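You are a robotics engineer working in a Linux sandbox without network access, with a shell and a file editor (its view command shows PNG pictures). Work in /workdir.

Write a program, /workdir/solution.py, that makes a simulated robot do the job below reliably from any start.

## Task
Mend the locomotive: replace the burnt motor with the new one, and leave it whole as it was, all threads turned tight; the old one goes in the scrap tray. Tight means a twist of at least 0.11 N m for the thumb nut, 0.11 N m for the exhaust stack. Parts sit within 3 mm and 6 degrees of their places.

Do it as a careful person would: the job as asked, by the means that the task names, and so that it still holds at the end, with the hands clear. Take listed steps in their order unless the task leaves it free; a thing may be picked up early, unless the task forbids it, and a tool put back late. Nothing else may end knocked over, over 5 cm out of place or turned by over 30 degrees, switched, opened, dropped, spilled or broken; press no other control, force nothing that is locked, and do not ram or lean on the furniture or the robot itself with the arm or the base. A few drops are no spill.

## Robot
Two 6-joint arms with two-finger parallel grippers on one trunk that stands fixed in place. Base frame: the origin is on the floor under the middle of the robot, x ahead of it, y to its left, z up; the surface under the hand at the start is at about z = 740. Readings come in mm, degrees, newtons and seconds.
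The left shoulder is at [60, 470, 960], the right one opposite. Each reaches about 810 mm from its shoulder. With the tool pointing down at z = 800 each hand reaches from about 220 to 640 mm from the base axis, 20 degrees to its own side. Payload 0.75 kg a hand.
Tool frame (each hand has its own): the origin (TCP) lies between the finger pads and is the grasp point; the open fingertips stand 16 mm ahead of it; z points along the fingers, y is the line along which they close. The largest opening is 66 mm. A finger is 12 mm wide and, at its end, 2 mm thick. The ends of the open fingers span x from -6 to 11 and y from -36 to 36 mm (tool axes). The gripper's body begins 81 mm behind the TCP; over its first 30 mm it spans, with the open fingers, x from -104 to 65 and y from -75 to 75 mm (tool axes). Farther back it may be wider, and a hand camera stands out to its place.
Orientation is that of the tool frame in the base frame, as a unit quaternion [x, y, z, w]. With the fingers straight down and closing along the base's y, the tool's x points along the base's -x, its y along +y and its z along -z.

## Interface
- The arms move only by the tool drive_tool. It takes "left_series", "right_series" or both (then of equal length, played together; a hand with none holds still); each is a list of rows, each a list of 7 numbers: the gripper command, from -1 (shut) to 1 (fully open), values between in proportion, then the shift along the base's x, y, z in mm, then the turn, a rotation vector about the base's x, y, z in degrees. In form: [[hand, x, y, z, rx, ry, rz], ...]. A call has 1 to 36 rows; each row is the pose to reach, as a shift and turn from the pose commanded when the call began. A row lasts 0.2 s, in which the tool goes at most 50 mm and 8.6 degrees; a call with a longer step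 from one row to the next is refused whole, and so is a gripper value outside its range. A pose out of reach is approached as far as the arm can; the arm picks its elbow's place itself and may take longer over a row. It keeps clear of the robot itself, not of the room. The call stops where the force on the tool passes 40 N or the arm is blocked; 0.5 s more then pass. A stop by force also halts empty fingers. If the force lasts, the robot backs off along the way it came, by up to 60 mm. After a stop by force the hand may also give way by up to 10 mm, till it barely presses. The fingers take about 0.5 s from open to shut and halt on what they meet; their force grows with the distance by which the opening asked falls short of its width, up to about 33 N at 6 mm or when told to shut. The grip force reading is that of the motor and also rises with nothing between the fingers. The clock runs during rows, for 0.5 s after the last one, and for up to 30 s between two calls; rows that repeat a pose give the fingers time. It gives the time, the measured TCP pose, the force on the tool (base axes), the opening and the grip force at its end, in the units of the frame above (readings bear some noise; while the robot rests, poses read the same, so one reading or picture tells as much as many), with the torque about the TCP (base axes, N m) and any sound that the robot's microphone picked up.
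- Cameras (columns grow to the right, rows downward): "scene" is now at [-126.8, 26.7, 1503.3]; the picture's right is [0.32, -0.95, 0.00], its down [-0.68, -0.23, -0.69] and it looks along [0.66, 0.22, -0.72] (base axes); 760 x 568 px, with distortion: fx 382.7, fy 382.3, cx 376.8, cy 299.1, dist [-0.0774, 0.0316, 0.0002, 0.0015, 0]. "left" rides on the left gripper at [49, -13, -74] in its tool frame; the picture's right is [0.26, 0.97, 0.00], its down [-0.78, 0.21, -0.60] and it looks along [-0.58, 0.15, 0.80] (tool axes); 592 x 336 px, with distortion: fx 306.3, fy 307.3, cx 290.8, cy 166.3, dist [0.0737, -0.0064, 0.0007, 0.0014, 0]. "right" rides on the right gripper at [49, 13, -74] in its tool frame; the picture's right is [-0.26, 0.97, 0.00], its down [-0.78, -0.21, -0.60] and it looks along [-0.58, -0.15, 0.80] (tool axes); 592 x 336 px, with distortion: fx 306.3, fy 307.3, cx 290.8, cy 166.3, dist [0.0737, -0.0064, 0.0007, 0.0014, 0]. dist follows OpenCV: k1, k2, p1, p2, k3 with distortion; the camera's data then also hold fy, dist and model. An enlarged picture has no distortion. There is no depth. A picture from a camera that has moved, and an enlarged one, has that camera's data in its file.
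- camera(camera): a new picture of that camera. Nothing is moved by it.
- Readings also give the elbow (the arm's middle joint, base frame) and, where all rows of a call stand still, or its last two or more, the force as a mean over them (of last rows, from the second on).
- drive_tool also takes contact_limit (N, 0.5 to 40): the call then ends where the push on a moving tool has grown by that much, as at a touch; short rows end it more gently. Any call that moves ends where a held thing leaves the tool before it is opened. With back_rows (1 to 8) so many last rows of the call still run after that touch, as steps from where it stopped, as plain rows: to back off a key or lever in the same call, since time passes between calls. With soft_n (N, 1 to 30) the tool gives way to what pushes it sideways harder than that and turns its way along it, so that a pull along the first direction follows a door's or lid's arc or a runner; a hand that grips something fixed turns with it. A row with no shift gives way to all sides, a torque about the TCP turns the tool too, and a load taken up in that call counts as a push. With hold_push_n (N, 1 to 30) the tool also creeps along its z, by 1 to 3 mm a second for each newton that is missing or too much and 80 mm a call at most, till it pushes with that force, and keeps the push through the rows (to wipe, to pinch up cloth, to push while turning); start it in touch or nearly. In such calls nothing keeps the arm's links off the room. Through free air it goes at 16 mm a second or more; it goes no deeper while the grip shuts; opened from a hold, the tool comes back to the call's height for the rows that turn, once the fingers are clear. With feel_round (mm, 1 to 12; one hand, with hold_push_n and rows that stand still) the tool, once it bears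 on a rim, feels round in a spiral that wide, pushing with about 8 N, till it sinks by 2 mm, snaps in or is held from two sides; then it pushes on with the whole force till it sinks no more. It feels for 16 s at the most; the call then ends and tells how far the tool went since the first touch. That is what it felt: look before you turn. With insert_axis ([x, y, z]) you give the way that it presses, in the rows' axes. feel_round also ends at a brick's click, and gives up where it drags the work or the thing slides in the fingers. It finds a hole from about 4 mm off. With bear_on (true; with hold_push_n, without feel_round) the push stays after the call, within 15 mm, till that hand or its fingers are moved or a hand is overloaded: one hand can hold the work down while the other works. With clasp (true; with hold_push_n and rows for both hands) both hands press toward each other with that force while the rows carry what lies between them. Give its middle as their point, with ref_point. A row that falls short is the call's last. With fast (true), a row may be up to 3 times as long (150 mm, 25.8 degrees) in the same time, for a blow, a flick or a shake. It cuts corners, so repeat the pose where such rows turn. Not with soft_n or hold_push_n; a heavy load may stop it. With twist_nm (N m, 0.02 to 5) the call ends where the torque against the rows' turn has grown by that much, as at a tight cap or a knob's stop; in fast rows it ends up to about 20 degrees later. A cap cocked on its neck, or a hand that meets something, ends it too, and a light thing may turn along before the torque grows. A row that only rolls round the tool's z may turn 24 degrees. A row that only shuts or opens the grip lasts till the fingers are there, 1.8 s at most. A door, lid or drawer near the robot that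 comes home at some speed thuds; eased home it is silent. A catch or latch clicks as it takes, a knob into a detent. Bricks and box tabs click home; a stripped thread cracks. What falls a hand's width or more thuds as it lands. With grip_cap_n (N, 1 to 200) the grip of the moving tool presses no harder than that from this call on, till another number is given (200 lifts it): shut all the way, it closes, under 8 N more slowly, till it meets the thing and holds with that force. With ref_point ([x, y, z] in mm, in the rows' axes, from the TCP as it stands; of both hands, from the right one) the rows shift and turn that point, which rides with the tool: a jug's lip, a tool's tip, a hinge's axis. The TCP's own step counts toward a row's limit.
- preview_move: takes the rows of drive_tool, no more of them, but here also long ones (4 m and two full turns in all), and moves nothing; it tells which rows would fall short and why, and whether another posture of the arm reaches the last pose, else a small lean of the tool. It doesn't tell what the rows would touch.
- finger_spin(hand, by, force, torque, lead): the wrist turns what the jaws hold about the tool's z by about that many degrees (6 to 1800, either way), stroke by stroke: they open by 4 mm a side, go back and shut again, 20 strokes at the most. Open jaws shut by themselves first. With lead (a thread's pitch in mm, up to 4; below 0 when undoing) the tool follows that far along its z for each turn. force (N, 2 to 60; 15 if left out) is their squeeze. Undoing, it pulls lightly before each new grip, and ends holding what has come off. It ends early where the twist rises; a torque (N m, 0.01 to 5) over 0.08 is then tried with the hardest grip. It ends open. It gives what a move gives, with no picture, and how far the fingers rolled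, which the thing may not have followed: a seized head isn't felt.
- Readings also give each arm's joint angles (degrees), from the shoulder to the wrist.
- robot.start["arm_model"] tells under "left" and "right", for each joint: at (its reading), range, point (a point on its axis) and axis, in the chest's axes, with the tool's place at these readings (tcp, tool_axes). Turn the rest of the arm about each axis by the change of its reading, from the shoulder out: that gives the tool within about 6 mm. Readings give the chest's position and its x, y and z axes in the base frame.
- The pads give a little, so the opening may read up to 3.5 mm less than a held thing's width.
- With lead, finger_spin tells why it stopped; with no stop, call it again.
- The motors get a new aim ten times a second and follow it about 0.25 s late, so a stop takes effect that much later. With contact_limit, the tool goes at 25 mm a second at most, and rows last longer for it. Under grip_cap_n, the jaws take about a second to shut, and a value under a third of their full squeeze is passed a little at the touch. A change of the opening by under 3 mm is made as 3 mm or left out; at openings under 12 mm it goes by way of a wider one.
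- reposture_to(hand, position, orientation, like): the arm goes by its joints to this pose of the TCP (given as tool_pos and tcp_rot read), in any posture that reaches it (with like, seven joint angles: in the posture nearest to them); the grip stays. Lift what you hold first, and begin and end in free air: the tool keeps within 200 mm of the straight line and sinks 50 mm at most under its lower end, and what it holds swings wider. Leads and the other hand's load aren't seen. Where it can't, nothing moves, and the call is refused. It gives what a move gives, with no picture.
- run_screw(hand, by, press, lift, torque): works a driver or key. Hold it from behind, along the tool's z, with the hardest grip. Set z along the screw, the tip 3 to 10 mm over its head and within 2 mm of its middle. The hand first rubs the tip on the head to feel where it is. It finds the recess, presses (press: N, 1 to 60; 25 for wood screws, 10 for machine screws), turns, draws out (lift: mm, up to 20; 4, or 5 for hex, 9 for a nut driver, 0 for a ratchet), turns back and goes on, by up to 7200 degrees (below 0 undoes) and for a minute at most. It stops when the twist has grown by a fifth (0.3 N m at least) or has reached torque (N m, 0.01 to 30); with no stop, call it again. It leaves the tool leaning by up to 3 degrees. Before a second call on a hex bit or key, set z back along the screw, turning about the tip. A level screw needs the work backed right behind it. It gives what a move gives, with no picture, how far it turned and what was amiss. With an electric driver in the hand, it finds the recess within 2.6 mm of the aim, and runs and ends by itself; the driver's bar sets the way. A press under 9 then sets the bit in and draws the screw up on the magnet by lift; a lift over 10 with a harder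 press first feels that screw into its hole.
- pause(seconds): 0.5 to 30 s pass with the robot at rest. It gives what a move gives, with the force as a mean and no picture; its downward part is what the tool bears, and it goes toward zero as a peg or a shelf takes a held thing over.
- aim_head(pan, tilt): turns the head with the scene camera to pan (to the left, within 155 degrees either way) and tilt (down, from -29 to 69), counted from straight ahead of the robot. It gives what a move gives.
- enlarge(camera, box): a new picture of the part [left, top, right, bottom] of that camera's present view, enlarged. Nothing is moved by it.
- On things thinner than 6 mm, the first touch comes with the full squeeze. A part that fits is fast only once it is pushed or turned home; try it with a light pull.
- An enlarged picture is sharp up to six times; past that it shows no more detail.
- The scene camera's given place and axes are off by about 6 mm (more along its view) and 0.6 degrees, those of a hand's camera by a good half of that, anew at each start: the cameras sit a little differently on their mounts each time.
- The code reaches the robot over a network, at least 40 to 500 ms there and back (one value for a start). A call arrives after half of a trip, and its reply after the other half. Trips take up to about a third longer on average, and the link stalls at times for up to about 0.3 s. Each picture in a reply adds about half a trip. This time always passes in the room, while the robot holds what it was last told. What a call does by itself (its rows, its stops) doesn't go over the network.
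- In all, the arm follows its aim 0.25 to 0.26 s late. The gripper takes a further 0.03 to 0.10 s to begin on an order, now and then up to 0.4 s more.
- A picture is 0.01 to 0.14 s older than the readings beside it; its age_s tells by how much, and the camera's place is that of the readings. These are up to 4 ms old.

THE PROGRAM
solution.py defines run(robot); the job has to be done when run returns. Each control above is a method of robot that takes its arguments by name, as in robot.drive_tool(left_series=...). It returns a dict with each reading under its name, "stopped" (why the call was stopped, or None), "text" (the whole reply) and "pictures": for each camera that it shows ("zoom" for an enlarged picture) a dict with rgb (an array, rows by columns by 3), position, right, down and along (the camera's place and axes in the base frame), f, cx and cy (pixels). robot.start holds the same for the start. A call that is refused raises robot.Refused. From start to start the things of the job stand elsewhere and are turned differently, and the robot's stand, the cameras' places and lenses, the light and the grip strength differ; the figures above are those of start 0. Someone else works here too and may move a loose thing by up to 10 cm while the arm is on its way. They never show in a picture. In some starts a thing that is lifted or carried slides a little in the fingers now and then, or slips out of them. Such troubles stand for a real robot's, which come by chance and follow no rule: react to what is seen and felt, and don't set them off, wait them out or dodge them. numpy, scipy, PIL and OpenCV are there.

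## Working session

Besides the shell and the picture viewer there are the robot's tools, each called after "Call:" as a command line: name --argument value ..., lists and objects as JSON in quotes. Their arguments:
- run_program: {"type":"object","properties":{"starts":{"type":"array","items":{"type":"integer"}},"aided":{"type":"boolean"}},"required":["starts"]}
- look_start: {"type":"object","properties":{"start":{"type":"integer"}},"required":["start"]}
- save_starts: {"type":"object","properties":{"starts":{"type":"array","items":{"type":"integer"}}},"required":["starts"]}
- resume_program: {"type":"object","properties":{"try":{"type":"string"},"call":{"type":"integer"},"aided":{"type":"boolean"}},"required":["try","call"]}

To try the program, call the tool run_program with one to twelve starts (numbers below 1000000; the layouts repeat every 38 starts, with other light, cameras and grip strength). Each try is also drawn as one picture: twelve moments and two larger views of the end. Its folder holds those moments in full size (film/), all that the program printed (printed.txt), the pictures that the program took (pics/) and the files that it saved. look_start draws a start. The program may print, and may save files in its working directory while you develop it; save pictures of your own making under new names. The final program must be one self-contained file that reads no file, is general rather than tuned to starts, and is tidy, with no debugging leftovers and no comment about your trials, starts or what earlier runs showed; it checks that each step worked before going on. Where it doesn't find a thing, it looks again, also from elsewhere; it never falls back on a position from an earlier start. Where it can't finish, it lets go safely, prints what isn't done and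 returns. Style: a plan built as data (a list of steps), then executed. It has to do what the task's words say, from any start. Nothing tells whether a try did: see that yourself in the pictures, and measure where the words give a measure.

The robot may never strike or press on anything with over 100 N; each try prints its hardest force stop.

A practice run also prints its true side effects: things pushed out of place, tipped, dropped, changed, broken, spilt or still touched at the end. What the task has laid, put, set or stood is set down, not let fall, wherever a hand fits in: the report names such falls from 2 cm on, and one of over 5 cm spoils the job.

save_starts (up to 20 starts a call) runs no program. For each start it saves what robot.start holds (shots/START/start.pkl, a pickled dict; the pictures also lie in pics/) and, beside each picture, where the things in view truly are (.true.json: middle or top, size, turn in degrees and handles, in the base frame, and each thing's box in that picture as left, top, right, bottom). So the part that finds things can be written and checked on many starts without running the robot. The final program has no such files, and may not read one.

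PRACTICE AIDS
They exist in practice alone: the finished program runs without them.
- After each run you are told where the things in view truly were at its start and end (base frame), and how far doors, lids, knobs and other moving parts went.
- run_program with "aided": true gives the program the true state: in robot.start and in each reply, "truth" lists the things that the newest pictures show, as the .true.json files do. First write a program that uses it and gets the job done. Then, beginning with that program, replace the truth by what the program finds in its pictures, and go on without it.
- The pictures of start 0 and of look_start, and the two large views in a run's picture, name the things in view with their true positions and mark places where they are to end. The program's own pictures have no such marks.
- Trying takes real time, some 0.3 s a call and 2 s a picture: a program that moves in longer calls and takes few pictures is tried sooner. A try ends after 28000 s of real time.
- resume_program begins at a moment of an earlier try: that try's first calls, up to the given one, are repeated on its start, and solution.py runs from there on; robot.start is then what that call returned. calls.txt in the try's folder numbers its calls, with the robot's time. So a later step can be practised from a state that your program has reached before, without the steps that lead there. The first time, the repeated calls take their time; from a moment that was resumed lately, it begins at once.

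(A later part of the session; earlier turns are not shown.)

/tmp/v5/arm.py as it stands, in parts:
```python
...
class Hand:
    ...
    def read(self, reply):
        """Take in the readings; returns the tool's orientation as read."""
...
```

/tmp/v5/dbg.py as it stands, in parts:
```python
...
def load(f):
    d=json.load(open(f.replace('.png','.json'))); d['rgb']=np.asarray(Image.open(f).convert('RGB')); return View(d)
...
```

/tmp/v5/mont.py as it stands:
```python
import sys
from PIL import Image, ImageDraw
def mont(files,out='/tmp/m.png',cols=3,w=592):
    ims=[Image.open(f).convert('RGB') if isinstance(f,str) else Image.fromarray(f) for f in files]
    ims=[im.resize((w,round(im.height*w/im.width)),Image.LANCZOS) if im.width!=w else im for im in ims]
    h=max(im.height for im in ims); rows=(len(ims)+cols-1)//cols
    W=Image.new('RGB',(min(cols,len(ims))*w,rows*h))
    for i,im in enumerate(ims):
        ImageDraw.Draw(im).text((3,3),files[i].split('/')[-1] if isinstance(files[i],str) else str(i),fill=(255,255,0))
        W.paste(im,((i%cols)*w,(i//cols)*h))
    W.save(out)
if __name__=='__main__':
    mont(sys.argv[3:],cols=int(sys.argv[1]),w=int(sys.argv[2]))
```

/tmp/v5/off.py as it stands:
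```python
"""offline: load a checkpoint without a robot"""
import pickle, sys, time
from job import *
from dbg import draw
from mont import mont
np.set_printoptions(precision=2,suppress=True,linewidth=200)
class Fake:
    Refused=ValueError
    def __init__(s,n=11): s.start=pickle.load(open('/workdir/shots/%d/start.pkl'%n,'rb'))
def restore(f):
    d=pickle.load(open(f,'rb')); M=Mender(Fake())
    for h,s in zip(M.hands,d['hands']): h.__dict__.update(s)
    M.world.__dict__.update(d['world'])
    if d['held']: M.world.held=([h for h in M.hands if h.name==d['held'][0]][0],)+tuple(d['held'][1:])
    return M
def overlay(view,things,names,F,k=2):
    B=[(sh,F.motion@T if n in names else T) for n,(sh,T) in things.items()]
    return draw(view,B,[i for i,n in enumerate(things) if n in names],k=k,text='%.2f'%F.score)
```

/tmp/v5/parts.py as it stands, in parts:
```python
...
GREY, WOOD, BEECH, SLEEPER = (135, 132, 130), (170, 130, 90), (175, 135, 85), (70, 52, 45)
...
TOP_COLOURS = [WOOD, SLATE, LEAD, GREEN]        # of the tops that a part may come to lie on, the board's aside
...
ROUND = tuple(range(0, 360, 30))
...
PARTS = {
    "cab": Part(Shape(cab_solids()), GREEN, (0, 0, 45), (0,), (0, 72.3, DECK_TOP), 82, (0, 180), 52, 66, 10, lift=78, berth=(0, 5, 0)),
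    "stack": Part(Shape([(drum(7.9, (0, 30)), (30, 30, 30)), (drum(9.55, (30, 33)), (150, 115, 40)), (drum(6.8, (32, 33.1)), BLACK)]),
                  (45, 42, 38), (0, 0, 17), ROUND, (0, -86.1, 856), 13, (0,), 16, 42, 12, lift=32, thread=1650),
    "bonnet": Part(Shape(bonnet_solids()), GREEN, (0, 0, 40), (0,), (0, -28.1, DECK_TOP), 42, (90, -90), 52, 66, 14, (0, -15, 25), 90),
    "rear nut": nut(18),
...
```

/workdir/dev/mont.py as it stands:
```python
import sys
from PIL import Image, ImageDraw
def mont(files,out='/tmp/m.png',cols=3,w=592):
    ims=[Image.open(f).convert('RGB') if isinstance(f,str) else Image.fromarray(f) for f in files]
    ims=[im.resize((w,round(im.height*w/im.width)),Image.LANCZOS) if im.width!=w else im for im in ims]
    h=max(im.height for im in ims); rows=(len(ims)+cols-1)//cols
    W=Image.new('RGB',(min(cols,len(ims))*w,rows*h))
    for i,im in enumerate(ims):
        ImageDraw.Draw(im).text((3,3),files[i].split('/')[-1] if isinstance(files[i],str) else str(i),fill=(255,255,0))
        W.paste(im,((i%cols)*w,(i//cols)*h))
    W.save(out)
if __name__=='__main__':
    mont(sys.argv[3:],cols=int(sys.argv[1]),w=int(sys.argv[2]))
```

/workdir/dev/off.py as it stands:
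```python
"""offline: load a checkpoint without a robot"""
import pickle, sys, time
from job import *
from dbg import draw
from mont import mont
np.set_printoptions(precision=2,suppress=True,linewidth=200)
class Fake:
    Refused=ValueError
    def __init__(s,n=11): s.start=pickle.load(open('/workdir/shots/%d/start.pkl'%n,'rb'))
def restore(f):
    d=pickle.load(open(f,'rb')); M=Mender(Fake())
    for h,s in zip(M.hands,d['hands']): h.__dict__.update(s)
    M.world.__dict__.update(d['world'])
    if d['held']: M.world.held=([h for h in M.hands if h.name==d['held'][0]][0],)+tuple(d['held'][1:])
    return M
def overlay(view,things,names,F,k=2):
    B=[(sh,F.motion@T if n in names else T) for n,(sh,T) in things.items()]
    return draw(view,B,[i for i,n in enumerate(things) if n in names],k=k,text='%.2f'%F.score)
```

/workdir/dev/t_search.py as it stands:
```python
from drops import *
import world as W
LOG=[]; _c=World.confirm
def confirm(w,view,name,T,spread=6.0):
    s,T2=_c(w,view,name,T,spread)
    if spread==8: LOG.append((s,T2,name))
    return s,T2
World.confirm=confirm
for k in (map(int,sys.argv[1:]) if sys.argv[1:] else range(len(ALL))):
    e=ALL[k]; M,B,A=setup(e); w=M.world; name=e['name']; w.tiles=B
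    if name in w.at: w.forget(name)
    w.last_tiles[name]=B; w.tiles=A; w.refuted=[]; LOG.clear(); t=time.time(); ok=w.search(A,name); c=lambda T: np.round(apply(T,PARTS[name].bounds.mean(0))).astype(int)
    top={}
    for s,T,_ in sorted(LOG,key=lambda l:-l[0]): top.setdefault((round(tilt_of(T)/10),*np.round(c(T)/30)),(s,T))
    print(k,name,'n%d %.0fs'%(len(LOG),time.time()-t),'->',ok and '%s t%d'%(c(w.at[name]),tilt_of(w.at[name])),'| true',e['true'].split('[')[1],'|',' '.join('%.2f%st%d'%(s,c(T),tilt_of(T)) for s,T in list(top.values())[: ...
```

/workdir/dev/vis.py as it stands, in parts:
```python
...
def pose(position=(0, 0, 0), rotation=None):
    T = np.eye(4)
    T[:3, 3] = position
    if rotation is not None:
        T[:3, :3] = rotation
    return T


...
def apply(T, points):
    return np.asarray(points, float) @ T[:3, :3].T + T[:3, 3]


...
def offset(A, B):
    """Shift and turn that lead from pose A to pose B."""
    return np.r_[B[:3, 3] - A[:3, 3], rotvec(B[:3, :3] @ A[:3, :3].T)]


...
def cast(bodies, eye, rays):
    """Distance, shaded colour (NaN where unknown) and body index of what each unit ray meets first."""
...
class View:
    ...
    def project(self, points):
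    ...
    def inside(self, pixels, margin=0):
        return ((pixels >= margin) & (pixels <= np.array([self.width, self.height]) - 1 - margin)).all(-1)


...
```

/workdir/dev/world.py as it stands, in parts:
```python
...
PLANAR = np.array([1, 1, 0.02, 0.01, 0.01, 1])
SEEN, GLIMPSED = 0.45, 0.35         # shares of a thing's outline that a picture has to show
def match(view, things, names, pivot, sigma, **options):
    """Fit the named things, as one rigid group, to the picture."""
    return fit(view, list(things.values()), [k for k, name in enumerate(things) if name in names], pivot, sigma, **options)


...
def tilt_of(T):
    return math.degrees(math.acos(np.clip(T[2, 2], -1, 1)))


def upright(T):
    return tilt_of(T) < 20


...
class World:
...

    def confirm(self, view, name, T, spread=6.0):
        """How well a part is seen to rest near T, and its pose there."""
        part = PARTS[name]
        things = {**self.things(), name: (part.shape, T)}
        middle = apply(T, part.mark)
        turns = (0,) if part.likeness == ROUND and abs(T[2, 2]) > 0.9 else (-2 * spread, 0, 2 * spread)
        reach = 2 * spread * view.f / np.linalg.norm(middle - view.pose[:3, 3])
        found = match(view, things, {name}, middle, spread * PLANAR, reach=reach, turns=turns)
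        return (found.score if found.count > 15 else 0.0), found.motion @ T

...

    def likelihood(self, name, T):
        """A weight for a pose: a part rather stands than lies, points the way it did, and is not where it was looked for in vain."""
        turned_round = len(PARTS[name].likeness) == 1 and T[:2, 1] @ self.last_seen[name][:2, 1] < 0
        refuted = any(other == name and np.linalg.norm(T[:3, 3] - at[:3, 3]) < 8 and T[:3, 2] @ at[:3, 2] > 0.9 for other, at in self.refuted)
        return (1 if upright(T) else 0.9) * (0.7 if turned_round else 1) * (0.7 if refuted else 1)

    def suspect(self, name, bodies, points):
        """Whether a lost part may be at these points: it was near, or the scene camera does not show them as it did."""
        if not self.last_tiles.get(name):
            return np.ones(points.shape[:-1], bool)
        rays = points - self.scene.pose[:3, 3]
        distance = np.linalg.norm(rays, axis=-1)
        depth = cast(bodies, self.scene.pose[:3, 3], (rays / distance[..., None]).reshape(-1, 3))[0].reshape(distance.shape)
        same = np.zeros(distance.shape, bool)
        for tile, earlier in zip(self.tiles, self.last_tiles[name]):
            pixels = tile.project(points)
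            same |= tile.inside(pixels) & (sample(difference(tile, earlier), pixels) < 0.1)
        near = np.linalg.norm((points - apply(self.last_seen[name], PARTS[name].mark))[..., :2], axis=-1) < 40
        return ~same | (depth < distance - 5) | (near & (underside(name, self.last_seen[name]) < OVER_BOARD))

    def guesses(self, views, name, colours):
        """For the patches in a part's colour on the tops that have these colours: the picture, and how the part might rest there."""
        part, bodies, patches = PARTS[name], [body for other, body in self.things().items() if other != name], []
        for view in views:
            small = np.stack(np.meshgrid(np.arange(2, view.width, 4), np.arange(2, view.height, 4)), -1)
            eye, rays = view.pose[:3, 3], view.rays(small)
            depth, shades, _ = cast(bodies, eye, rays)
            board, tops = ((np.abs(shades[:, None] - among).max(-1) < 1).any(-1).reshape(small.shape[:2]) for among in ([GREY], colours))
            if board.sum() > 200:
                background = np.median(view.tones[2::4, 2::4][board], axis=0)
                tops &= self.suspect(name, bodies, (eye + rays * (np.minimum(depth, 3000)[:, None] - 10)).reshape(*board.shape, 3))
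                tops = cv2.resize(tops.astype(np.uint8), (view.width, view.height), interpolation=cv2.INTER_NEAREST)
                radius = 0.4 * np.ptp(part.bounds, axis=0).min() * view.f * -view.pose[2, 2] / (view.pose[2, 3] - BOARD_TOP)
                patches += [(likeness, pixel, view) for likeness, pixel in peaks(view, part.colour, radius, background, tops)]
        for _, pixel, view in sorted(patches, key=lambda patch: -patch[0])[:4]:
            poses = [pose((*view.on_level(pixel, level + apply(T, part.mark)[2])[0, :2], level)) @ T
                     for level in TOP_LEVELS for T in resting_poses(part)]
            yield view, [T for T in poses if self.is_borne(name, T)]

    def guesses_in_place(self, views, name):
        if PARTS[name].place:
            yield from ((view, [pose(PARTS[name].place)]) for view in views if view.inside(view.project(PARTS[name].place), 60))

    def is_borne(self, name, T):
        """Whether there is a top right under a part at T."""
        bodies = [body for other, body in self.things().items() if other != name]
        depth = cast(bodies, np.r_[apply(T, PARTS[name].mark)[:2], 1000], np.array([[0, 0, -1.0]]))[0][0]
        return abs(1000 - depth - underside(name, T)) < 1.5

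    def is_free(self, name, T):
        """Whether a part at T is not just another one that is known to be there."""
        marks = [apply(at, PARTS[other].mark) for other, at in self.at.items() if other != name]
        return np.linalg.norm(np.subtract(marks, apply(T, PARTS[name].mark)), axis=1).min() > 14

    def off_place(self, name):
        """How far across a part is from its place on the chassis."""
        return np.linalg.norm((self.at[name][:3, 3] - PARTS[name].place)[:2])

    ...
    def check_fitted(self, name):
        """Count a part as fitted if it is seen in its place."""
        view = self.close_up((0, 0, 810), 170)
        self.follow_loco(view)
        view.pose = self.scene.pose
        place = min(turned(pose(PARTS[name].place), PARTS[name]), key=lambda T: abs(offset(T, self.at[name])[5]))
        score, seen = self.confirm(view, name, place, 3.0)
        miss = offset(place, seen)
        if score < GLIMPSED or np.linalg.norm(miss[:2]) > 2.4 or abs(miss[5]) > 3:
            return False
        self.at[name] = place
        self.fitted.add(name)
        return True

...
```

```bash
cd /workdir/dev && export OMP_NUM_THREADS=1 && python - <<'E'
s=open('world.py').read()
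old=s[s.index("    def confirm(self"):s.index("    def likelihood(self")]
new='''    def confirm(self, view, name, T, spread=6.0, turn=6.0):
        """How well a part is seen to rest near T, and its pose there."""
        part = PARTS[name]
        things = {**self.things(), name: (part.shape, T)}
        middle = apply(T, part.mark)
        turns = (0,) if part.likeness == ROUND and abs(T[2, 2]) > 0.9 else (-2 * turn, 0, 2 * turn)
        reach = 2 * spread * view.f / np.linalg.norm(middle - view.pose[:3, 3])
        found = match(view, things, {name}, middle, np.r_[spread, spread, turn * PLANAR[2:]], reach=reach, turns=turns)
        return (found.score if found.count > 15 else 0.0), found.motion @ T

    def search(self, views, name):
        """Look for a loose part in these pictures: on the bare board, in its place, then on other tops. Notes it if it is found."""
        part, best = PARTS[name], GLIMPSED
        for guesses in (self.guesses(views, name, [GREY]), self.guesses_in_place(views, name), self.guesses(views, name, TOP_COLOURS)):
            for view, poses in guesses:
                for T in poses:
                    score, T = self.confirm(view, name, T, max(8, 0.3 * np.ptp(part.bounds, axis=0).max()), 8)
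                    score *= self.likelihood(name, T) * view.inside(view.project(apply(T, part.shape.corners))).mean()
                    if score > best and self.is_in_sight(view, name, T):
                        best, self.at[name] = score, T
                if best > SEEN:
                    return True
        return best > GLIMPSED

'''
s=s.replace(old,new)
old=s[s.index("    def is_free(self"):s.index("    def off_place(self")]
new='''    def is_in_sight(self, view, name, T):
        """Whether a part at T would show, and is not just another one that is known to be there."""
        ray = apply(T, PARTS[name].mark) - view.pose[:3, 3]
        others = [(PARTS[other].shape, at) for other, at in self.at.items() if other not in (name, "tray")]
        return cast(others, view.pose[:3, 3], ray[None] / np.linalg.norm(ray))[0][0] > np.linalg.norm(ray)

'''
s=s.replace(old,new)
s=s.replace("score, seen = self.confirm(view, name, place, 3.0)","score, seen = self.confirm(view, name, place, 3, 3)")
open('world.py','w').write(s)
s=open('t_search.py').read()
s=s.replace("def confirm(w,view,name,T,spread=6.0):\n    s,T2=_c(w,view,name,T,spread)\n    if spread==8:","def confirm(w,view,name,T,spread=6.0,turn=6.0):\n    s,T2=_c(w,view,name,T,spread,turn)\n    if turn==8:")
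open('t_search.py','w').write(s)
E
(timeout 560 python t_search.py 24 43 2 55 52 35 > /tmp/a.txt &  timeout 560 python t_search.py 11 27 56 45 3 23 51 58 10 21 41 57 > /tmp/b.txt; wait; cat /tmp/a.txt /tmp/b.txt)
```

```text
24 cab n36 23s -> [-41 157 804] t0 | true -41. 156. 804.] y-90 t0 | 0.65[-41 165 804]t0 0.63[-41 157 804]t0 0.16[-47 159 804]t0
43 cab n108 52s -> [-65 179 804] t0 | true -65. 178. 804.] y-90 t0 | 0.59[-65 179 804]t0 0.23[-75 197 804]t0 0.21[-76 198 804]t0
2 bonnet n12 6s -> [-140  -31  783] t0 | true -141.  -31.  783.] y-90 t0 | 0.65[-140  -30  783]t0 0.14[-94 -71 783]t0 0.04[-170 -117  783]t0
55 bonnet n12 6s -> [ -75 -264  783] t0 | true  -76. -263.  783.] y-87 t0 | 0.81[ -75 -264  783]t0 0.57[ -76 -263  783]t0 0.29[ -27 -307  783]t0
52 ballast n12 4s -> [ -17 -195  757] t0 | true  -17. -195.  757.] y-99 t0 | 0.61[ -17 -195  757]t0 0.21[   6 -225  757]t0 0.09[ -25 -196  757]t0
35 ballast n49 12s -> False | true -85. -37. 757.] y-78 t0 | 0.30[-86 -37 757]t0 0.26[ 22  -9 829]t0 0.21[-53 -17 757]t0
11 burnt motor n15 3s -> [ 60 -41 764] t90 | true  24. -38. 806.] y-135 t90 | 0.57[ 60 -41 764]t90 0.30[ 59 -59 764]t90 0.27[ 49 -50 774]t0
27 rear nut n158 13s -> False | true -36. 133. 761.] y-131 t90 | 0.77[ 33 -47 802]t42 0.55[  4 -47 840]t179 0.46[ 31 -50 804]t90
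56 rear nut n75 8s -> [  1  -6 840] t0 | true   0. -47. 840.] y-90 t0 | 0.67[ 34 -13 802]t41 0.63[  1  -6 840]t0 0.63[  1  -6 842]t42
45 rear nut n64 6s -> [ -3 -12 840] t0 | true   0. -47. 840.] y-90 t0 | 0.65[ -3 -12 842]t41 0.60[ -3 -12 840]t0 0.54[  0 -12 840]t179
3 rear nut n1 2s -> False | true -103.    0.  758.] y-61 t0 | 0.09[-15  18 840]t0
23 new motor n1 2s -> False | true -106.    5.  774.] y115 t180 | 0.08[-14 -39 801]t0
51 front nut n26 3s -> [ -44 -176  758] t0 | true  -43. -176.  758.] y112 t180 | 0.63[ -44 -176  760]t42 0.59[ -44 -176  758]t0 0.59[ -45 -176  760]t42
58 rear nut n26 2s -> [-119  114  758] t0 | true   0. -46. 840.] y116 t0 | 0.59[-119  114  760]t42 0.59[-119  114  758]t0 0.51[-117  114  758]t179
10 ballast n12 4s -> [-106  -56  757] t0 | true -106.  -57.  757.] y-97 t0 | 0.59[-106  -56  757]t0 0.23[-77 -44 757]t0 0.05[-84 -58 757]t0
21 ballast n12 4s -> [-135  116  757] t0 | true -134.  116.  757.] y-90 t0 | 0.60[-135  116  757]t0 0.13[-108   68  757]t0
41 ballast n49 13s -> False | true -94. -96. 757.] y-77 t180 | 0.54[-95 -96 757]t0 0.29[ -89 -117  757]t0 0.26[ -61 -116  757]t0
57 ballast n12 3s -> [-111  168  757] t0 | true -112.  167.  757.] y-89 t0 | 0.62[-111  168  757]t0 0.25[-84 142 757]t0 0.08[-83 120 757]t0
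```

```bash
cd /workdir/dev && export OMP_NUM_THREADS=1 && cat > t_moved.py <<'E'
"""offline: pretend that each loose part was somewhere else, and search for it in the tiles of a checkpoint"""
from off import *
import glob, os
from dbg import load
def tiles_at(run,n):
    calls=[l.split() for l in open(run+'/calls.txt')]; calls=[(int(c[0]),c[3]) for c in calls if len(c)>3]
    pics=sorted((f for f in glob.glob(run+'/pics/*.png') if '/000_' not in f),key=lambda f:int(os.path.basename(f).split('_')[0]))
    shots=[(k,c) for k,c in calls if c in('camera','enlarge')]; file=dict(zip([k for k,c in shots],pics))
    return [load(file[n-k]) for k in (2,1,0)]
rng=np.random.default_rng(1)
for run in sys.argv[1:]:
    f=run+'/s6.pkl'; n=pickle.load(open(f,'rb'))['n']; M=restore(f); w=M.world; V=tiles_at(run,n)
    for v in V: v.pose=w.scene.pose
    w.tiles=V; w.refuted=[]; w.last_tiles={}; w.scrapped=set()
    for name in sorted(w.loose&set(w.at)):
        T=w.at.pop(name); w.last_seen[name]=pose((*rng.uniform(-70,70,2),0))@T; t=time.time()
        ok=w.search(V,name); s0=w.confirm(V[0 if abs(T[1,3])<115 else 1 if T[1,3]<0 else 2],name,T)[0]
        d=offset(T,w.at[name]) if ok else None
        good=ok and np.linalg.norm(d[:3])<4 and abs(tilt_of(T)-tilt_of(w.at[name]))<5 and (len(PARTS[name].likeness)>1 or abs(d[5])<5)
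        print(run[-7:],name,'%.0fs'%(time.time()-t),'ok' if good else 'BAD %s'%d,'s%.2f'%s0,T[:2,3],flush=True); w.at[name]=T
E
ls -d ../runs/050_*; (timeout 570 python t_moved.py ../runs/050_start{0,1,2,3,4,5} > /tmp/a.txt 2>&1 &  timeout 570 python t_moved.py ../runs/050_start{6,7,8,9,17} > /tmp/b.txt 2>&1; wait; cat /tmp/a.txt /tmp/b.txt)
```

```text
../runs/050_start1
../runs/050_start12
../runs/050_start13
../runs/050_start16
../runs/050_start17
../runs/050_start19
../runs/050_start2
../runs/050_start3
../runs/050_start5
../runs/050_start6
../runs/050_start7
../runs/050_start8
Traceback (most recent call last):
  File "/workdir/dev/t_moved.py", line 12, in <module>
    f=run+'/s6.pkl'; n=pickle.load(open(f,'rb'))['n']; M=restore(f); w=M.world; V=tiles_at(run,n)
                                   ~~~~^^^^^^^^
FileNotFoundError: [Errno 2] No such file or directory: '../runs/050_start0/s6.pkl'
_start6 ballast 4s ok s0.64 [ -91.68 -149.54]
_start6 bonnet 6s ok s0.77 [-134.85 -281.38]
_start6 cab 20s ok s0.59 [-132.43  220.87]
_start6 front nut 3s ok s0.71 [-112.07  -28.74]
_start6 new motor 2s ok s0.61 [ -9.59 254.77]
_start6 rear nut 4s ok s0.61 [-123.36   16.12]
_start6 stack 7s BAD None s0.74 [-140.44  -91.45]
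_start6 tray 3s ok s0.60 [  50.21 -289.95]
_start7 ballast 3s ok s0.56 [ 89.93 -30.78]
_start7 bonnet 7s BAD [  -0.02   -0.32    0.05    0.04    0.01 -179.96] s0.75 [-150.64   59.94]
_start7 cab 21s ok s0.72 [-134.03 -243.  ]
_start7 front nut 3s ok s0.66 [ -95.93 -121.54]
_start7 new motor 2s ok s0.63 [ 73.12 261.66]
_start7 rear nut 2s ok s0.72 [   7.3  -179.65]
_start7 stack 7s BAD None s0.86 [-136.13  -88.12]
_start7 tray 3s ok s0.69 [  50.46 -289.95]
_start8 ballast 3s ok s0.63 [-92.53 148.51]
_start8 bonnet 11s ok s0.54 [-106.21   14.02]
_start8 cab 19s ok s0.72 [ -92.18 -213.26]
_start8 front nut 3s ok s0.74 [  39.41 -180.65]
_start8 new motor 2s ok s0.65 [ 13.23 281.03]
_start8 rear nut 3s ok s0.75 [ -83.38 -357.58]
_start8 stack 12s BAD None s0.82 [-125.19  -91.67]
_start8 tray 2s ok s0.79 [  50.  -290.1]
Traceback (most recent call last):
  File "/workdir/dev/t_moved.py", line 12, in <module>
    f=run+'/s6.pkl'; n=pickle.load(open(f,'rb'))['n']; M=restore(f); w=M.world; V=tiles_at(run,n)
                                   ~~~~^^^^^^^^
FileNotFoundError: [Errno 2] No such file or directory: '../runs/050_start9/s6.pkl'
```

```bash
cd /workdir/dev && export OMP_NUM_THREADS=1 && cat > /tmp/d2.py <<'E'
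import sys; sys.path.insert(0,'/workdir/dev')
run=sys.argv.pop(); name=sys.argv.pop()
from t_moved import *
import world as W
f=run+'/s6.pkl'; n=pickle.load(open(f,'rb'))['n']; M=restore(f); w=M.world; V=tiles_at(run,n)
for v in V: v.pose=w.scene.pose
w.tiles=V; w.refuted=[]; w.last_tiles={}; w.scrapped=set()
T=w.at.pop(name); w.last_seen[name]=T; print(T[:3,3])
_p=W.peaks; ims=[]
def peaks(view,*a,**k):
    r=_p(view,*a,**k); im=view.rgb.copy()
    for l,p in r: cv2.circle(im,tuple(map(int,p)),9,(255,0,255),1); cv2.putText(im,'%.2f'%l,(int(p[0])+8,int(p[1])),0,.5,(255,255,0),1)
    ims.append(im); return r
W.peaks=peaks
for view,poses in w.guesses(V,name,[GREY]): print(len(poses),[np.round(T[:3,3]) for T in poses if upright(T)][:2])
cv2.imwrite('/tmp/m.png',np.vstack([np.hstack(ims[:2]),np.hstack([ims[2],ims[2]*0])])[...,::-1])
E
python /tmp/d2.py stack ../runs/050_start6
```

```text
Traceback (most recent call last):
  File "/tmp/d2.py", line 5, in <module>
    f=run+'/s6.pkl'; n=pickle.load(open(f,'rb'))['n']; M=restore(f); w=M.world; V=tiles_at(run,n)
      ~~~^~~~~~~~~~
TypeError: unsupported operand type(s) for +: 'function' and 'str'
```

View /tmp/m.png

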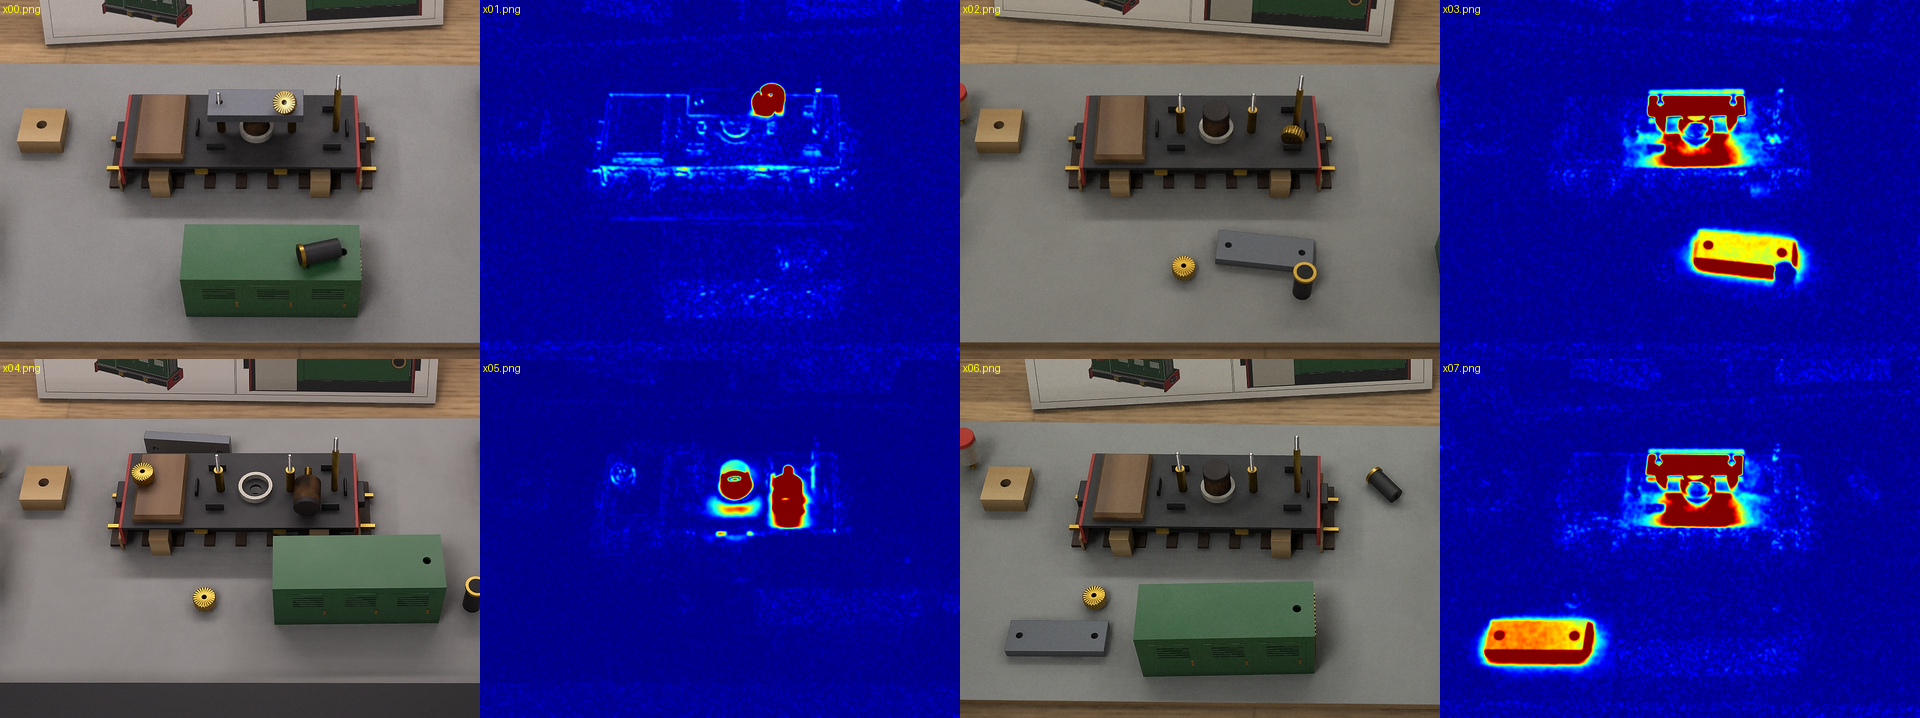

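```bash
cd /workdir/dev && export OMP_NUM_THREADS=1 && sed -i 's/^run=sys.argv.pop()/rundir=sys.argv.pop()/; s/f=run+/f=rundir+/; s/tiles_at(run,n)/tiles_at(rundir,n)/' /tmp/d2.py && python /tmp/d2.py stack ../runs/050_start6
```

```text
[-140.44  -91.45  752.  ]
0 []
2 [array([-43.,  97., 752.])]
0 []
2 [array([-44.,  97., 752.])]
```

View /tmp/m.png

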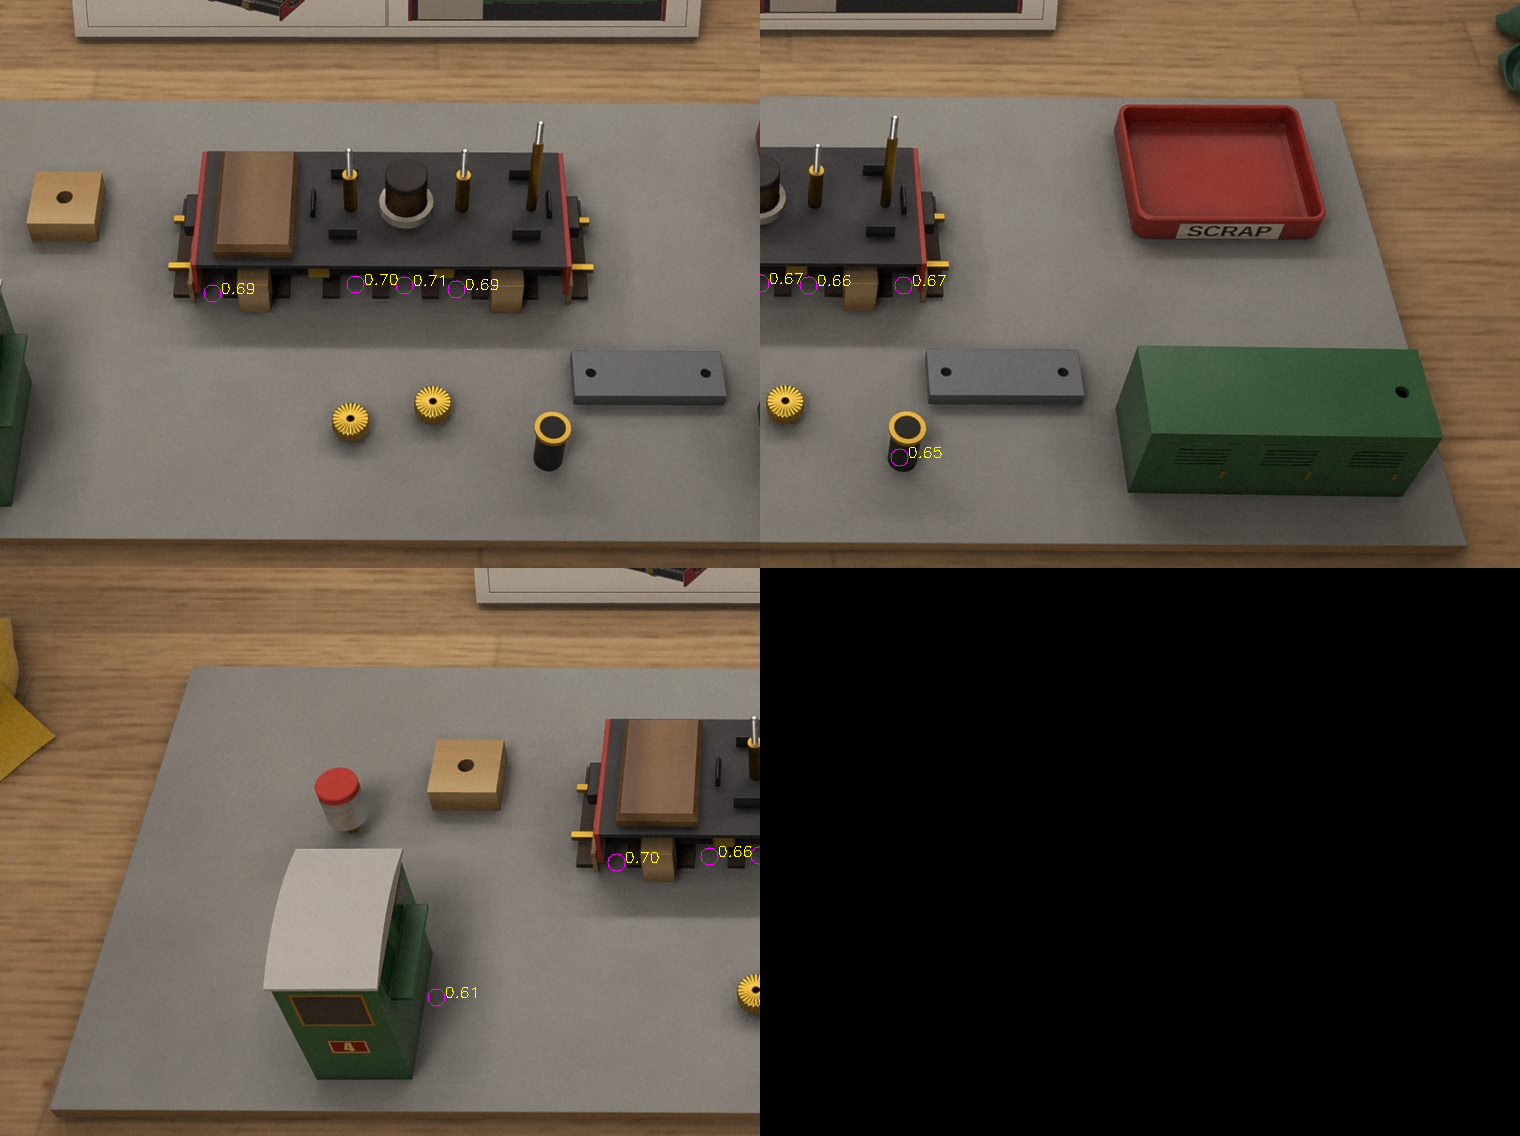

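```bash
cd /workdir/dev && export OMP_NUM_THREADS=1 && python - <<'E'
s=open('parts.py').read()
s=s.replace("(45, 42, 38), (0, 0, 17)","(22, 22, 22), (0, 0, 14)")
open('parts.py','w').write(s)
s=open('world.py').read()
old=s[s.index("    def likelihood(self"):s.index("    def suspect(self")]
new='''    def likelihood(self, name, T):
        """A weight for a pose: a part rather stands than lies, is not turned round, and is not where it was looked for in vain."""
        if len(PARTS[name].likeness) == 1 and T[:2, 1] @ self.last_seen[name][:2, 1] < -0.1:
            return 0.0
        refuted = any(other == name and np.linalg.norm(T[:3, 3] - at[:3, 3]) < 8 and T[:3, 2] @ at[:3, 2] > 0.9 for other, at in self.refuted)
        return (1 if upright(T) else 0.9) * (0.7 if refuted else 1)

'''
s=s.replace(old,new)
s=s.replace("yield view, [T for T in poses if self.is_borne(name, T)]","yield view, [T for T in poses if self.likelihood(name, T) and self.is_borne(name, T)]")
open('world.py','w').write(s)
E
(timeout 570 python t_moved.py ../runs/050_start{1,2,3,5,12,13} > /tmp/a.txt 2>&1 &  timeout 570 python t_moved.py ../runs/050_start{6,7,8,16,17,19} > /tmp/b.txt 2>&1; wait; cat /tmp/a.txt /tmp/b.txt)
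```

```text
_start1 ballast 2s ok s0.57 [ 83.44 250.87]
_start1 bonnet 13s ok s0.64 [-134.56   46.62]
_start1 cab 13s ok s0.63 [-136.38  254.67]
_start1 front nut 3s ok s0.62 [-94.57 -72.77]
_start1 new motor 2s ok s0.64 [ 10.07 282.65]
_start1 rear nut 3s ok s0.74 [ 84.59 180.78]
_start1 stack 2s ok s0.80 [-138.36  -92.85]
_start1 tray 3s ok s0.61 [  48.38 -290.07]
_start2 ballast 2s ok s0.59 [ 93.23 -42.7 ]
_start2 bonnet 4s ok s0.66 [-134.75   47.12]
_start2 cab 11s ok s0.72 [-138.94 -240.89]
_start2 front nut 3s ok s0.63 [ -96.17 -117.96]
_start2 new motor 2s ok s0.65 [ 52.34 236.8 ]
_start2 rear nut 3s ok s0.70 [  -8.33 -180.22]
_start2 stack 2s ok s0.82 [-140.02  -88.2 ]
_start2 tray 3s ok s0.67 [  50.05 -289.91]
_start3 ballast 5s BAD None s0.58 [-164.05  -11.42]
_start3 bonnet 3s ok s0.80 [-153.55 -262.22]
_start3 cab 13s ok s0.64 [-120.73  283.01]
_start3 front nut 3s ok s0.65 [-140.3    76.87]
_start3 new motor 2s ok s0.65 [ 71.32 217.57]
_start3 rear nut 3s ok s0.68 [-125.57   17.22]
_start3 stack 2s ok s0.83 [-139.82  -85.95]
_start3 tray 3s ok s0.70 [  49.98 -289.98]
_start5 ballast 2s ok s0.61 [ -38.42 -223.13]
_start5 bonnet 4s ok s0.60 [-106.79  -28.66]
_start5 cab 11s ok s0.59 [ 67.06 265.96]
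_start5 front nut 2s ok s0.75 [ -79.79 -343.84]
_start5 new motor 2s ok s0.61 [-29.82 260.09]
_start5 rear nut 3s ok s0.67 [ -82.85 -283.72]
_start5 stack 3s ok s0.80 [ -94.66 -209.43]
_start5 tray 3s ok s0.66 [  50.45 -290.27]
start12 ballast 2s ok s0.55 [-136.74   90.47]
start12 bonnet 4s ok s0.76 [-122.31 -279.43]
start12 cab 12s ok s0.62 [-137.44  281.81]
start12 front nut 3s ok s0.65 [-112.22  -29.58]
start12 new motor 2s ok s0.62 [ 44.29 231.76]
start12 rear nut 3s ok s0.66 [-124.37   16.67]
start12 stack 2s ok s0.80 [-140.2   -84.95]
start12 tray 2s ok s0.60 [  50.47 -289.85]
start13 ballast 3s ok s0.58 [-149.84  205.85]
start13 bonnet 4s ok s0.64 [-149.69   42.18]
start13 cab 10s ok s0.63 [ 53.34 339.77]
start13 front nut 3s ok s0.73 [-91.58 355.7 ]
start13 new motor 3s ok s0.63 [-63.5  206.69]
start13 rear nut 3s ok s0.68 [-135.77  297.01]
start13 stack 2s ok s0.73 [-140.37  -91.66]
start13 tray 3s ok s0.54 [  48.98 -289.85]
_start6 ballast 2s ok s0.64 [ -91.68 -149.54]
_start6 bonnet 4s ok s0.77 [-134.85 -281.38]
_start6 cab 13s ok s0.59 [-132.43  220.87]
_start6 front nut 4s ok s0.71 [-112.07  -28.74]
_start6 new motor 2s ok s0.61 [ -9.59 254.77]
_start6 rear nut 5s ok s0.61 [-123.36   16.12]
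_start6 stack 2s ok s0.74 [-140.44  -91.45]
_start6 tray 3s ok s0.60 [  50.21 -289.95]
_start7 ballast 2s ok s0.56 [ 89.93 -30.78]
_start7 bonnet 7s ok s0.75 [-150.64   59.94]
_start7 cab 12s ok s0.72 [-134.03 -243.  ]
_start7 front nut 3s ok s0.66 [ -95.93 -121.54]
_start7 new motor 2s ok s0.63 [ 73.12 261.66]
_start7 rear nut 3s ok s0.72 [   7.3  -179.65]
_start7 stack 2s ok s0.86 [-136.13  -88.12]
_start7 tray 3s ok s0.69 [  50.46 -289.95]
_start8 ballast 2s ok s0.63 [-92.53 148.51]
_start8 bonnet 7s ok s0.54 [-106.21   14.02]
_start8 cab 13s ok s0.72 [ -92.18 -213.26]
_start8 front nut 4s ok s0.74 [  39.41 -180.65]
_start8 new motor 2s ok s0.65 [ 13.23 281.03]
_start8 rear nut 3s ok s0.75 [ -83.38 -357.58]
_start8 stack 2s ok s0.82 [-125.19  -91.67]
_start8 tray 3s ok s0.79 [  50.  -290.1]
start16 ballast 2s ok s0.56 [ 76.22 149.74]
start16 bonnet 4s ok s0.60 [-106.3   119.76]
start16 cab 14s ok s0.63 [-94.15 251.  ]
start16 front nut 3s ok s0.62 [-93.69 -91.05]
start16 new motor 2s ok s0.66 [ 46.49 243.65]
start16 rear nut 3s ok s0.74 [ 24.76 356.71]
start16 stack 2s ok s0.83 [ -92.26 -208.41]
start16 tray 2s ok s0.69 [  49.58 -290.43]
start17 ballast 2s ok s0.57 [  6.14 295.65]
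start17 bonnet 4s ok s0.65 [-135.27   41.02]
start17 cab 13s ok s0.69 [-123.95  280.24]
start17 front nut 3s ok s0.68 [-94.44 -93.81]
start17 new motor 4s BAD [ -64.63  -35.01  -12.1  -111.41  -27.46  111.13] s0.42 [123.9  268.21]
start17 rear nut 3s ok s0.65 [-108.52 -153.1 ]
start17 stack 2s ok s0.84 [-141.81  -92.48]
start17 tray 3s ok s0.62 [  50.32 -290.15]
start19 ballast 3s ok s0.55 [93.26 10.23]
start19 bonnet 4s ok s0.58 [-108.26  -30.19]
start19 cab 15s ok s0.65 [-97.09 276.41]
start19 front nut 3s ok s0.68 [-83.53 148.74]
start19 new motor 2s ok s0.65 [ 70.94 279.98]
start19 rear nut 3s ok s0.72 [ 81.59 179.93]
start19 stack 4s ok s0.79 [ -95.58 -210.39]
start19 tray 2s ok s0.64 [  49.74 -290.07]
```

```bash
cd /workdir/dev && export OMP_NUM_THREADS=1 && python /tmp/d2.py ballast ../runs/050_start3
```

```text
[-164.05  -11.42  752.  ]
7 [array([-155.,  -25.,  752.]), array([-155.,  -25.,  752.])]
7 [array([-156.,  -37.,  752.]), array([-156.,  -37.,  752.])]
7 [array([-170.,  -11.,  752.]), array([-170.,  -11.,  752.])]
7 [array([-171.,  -45.,  752.]), array([-171.,  -45.,  752.])]
```

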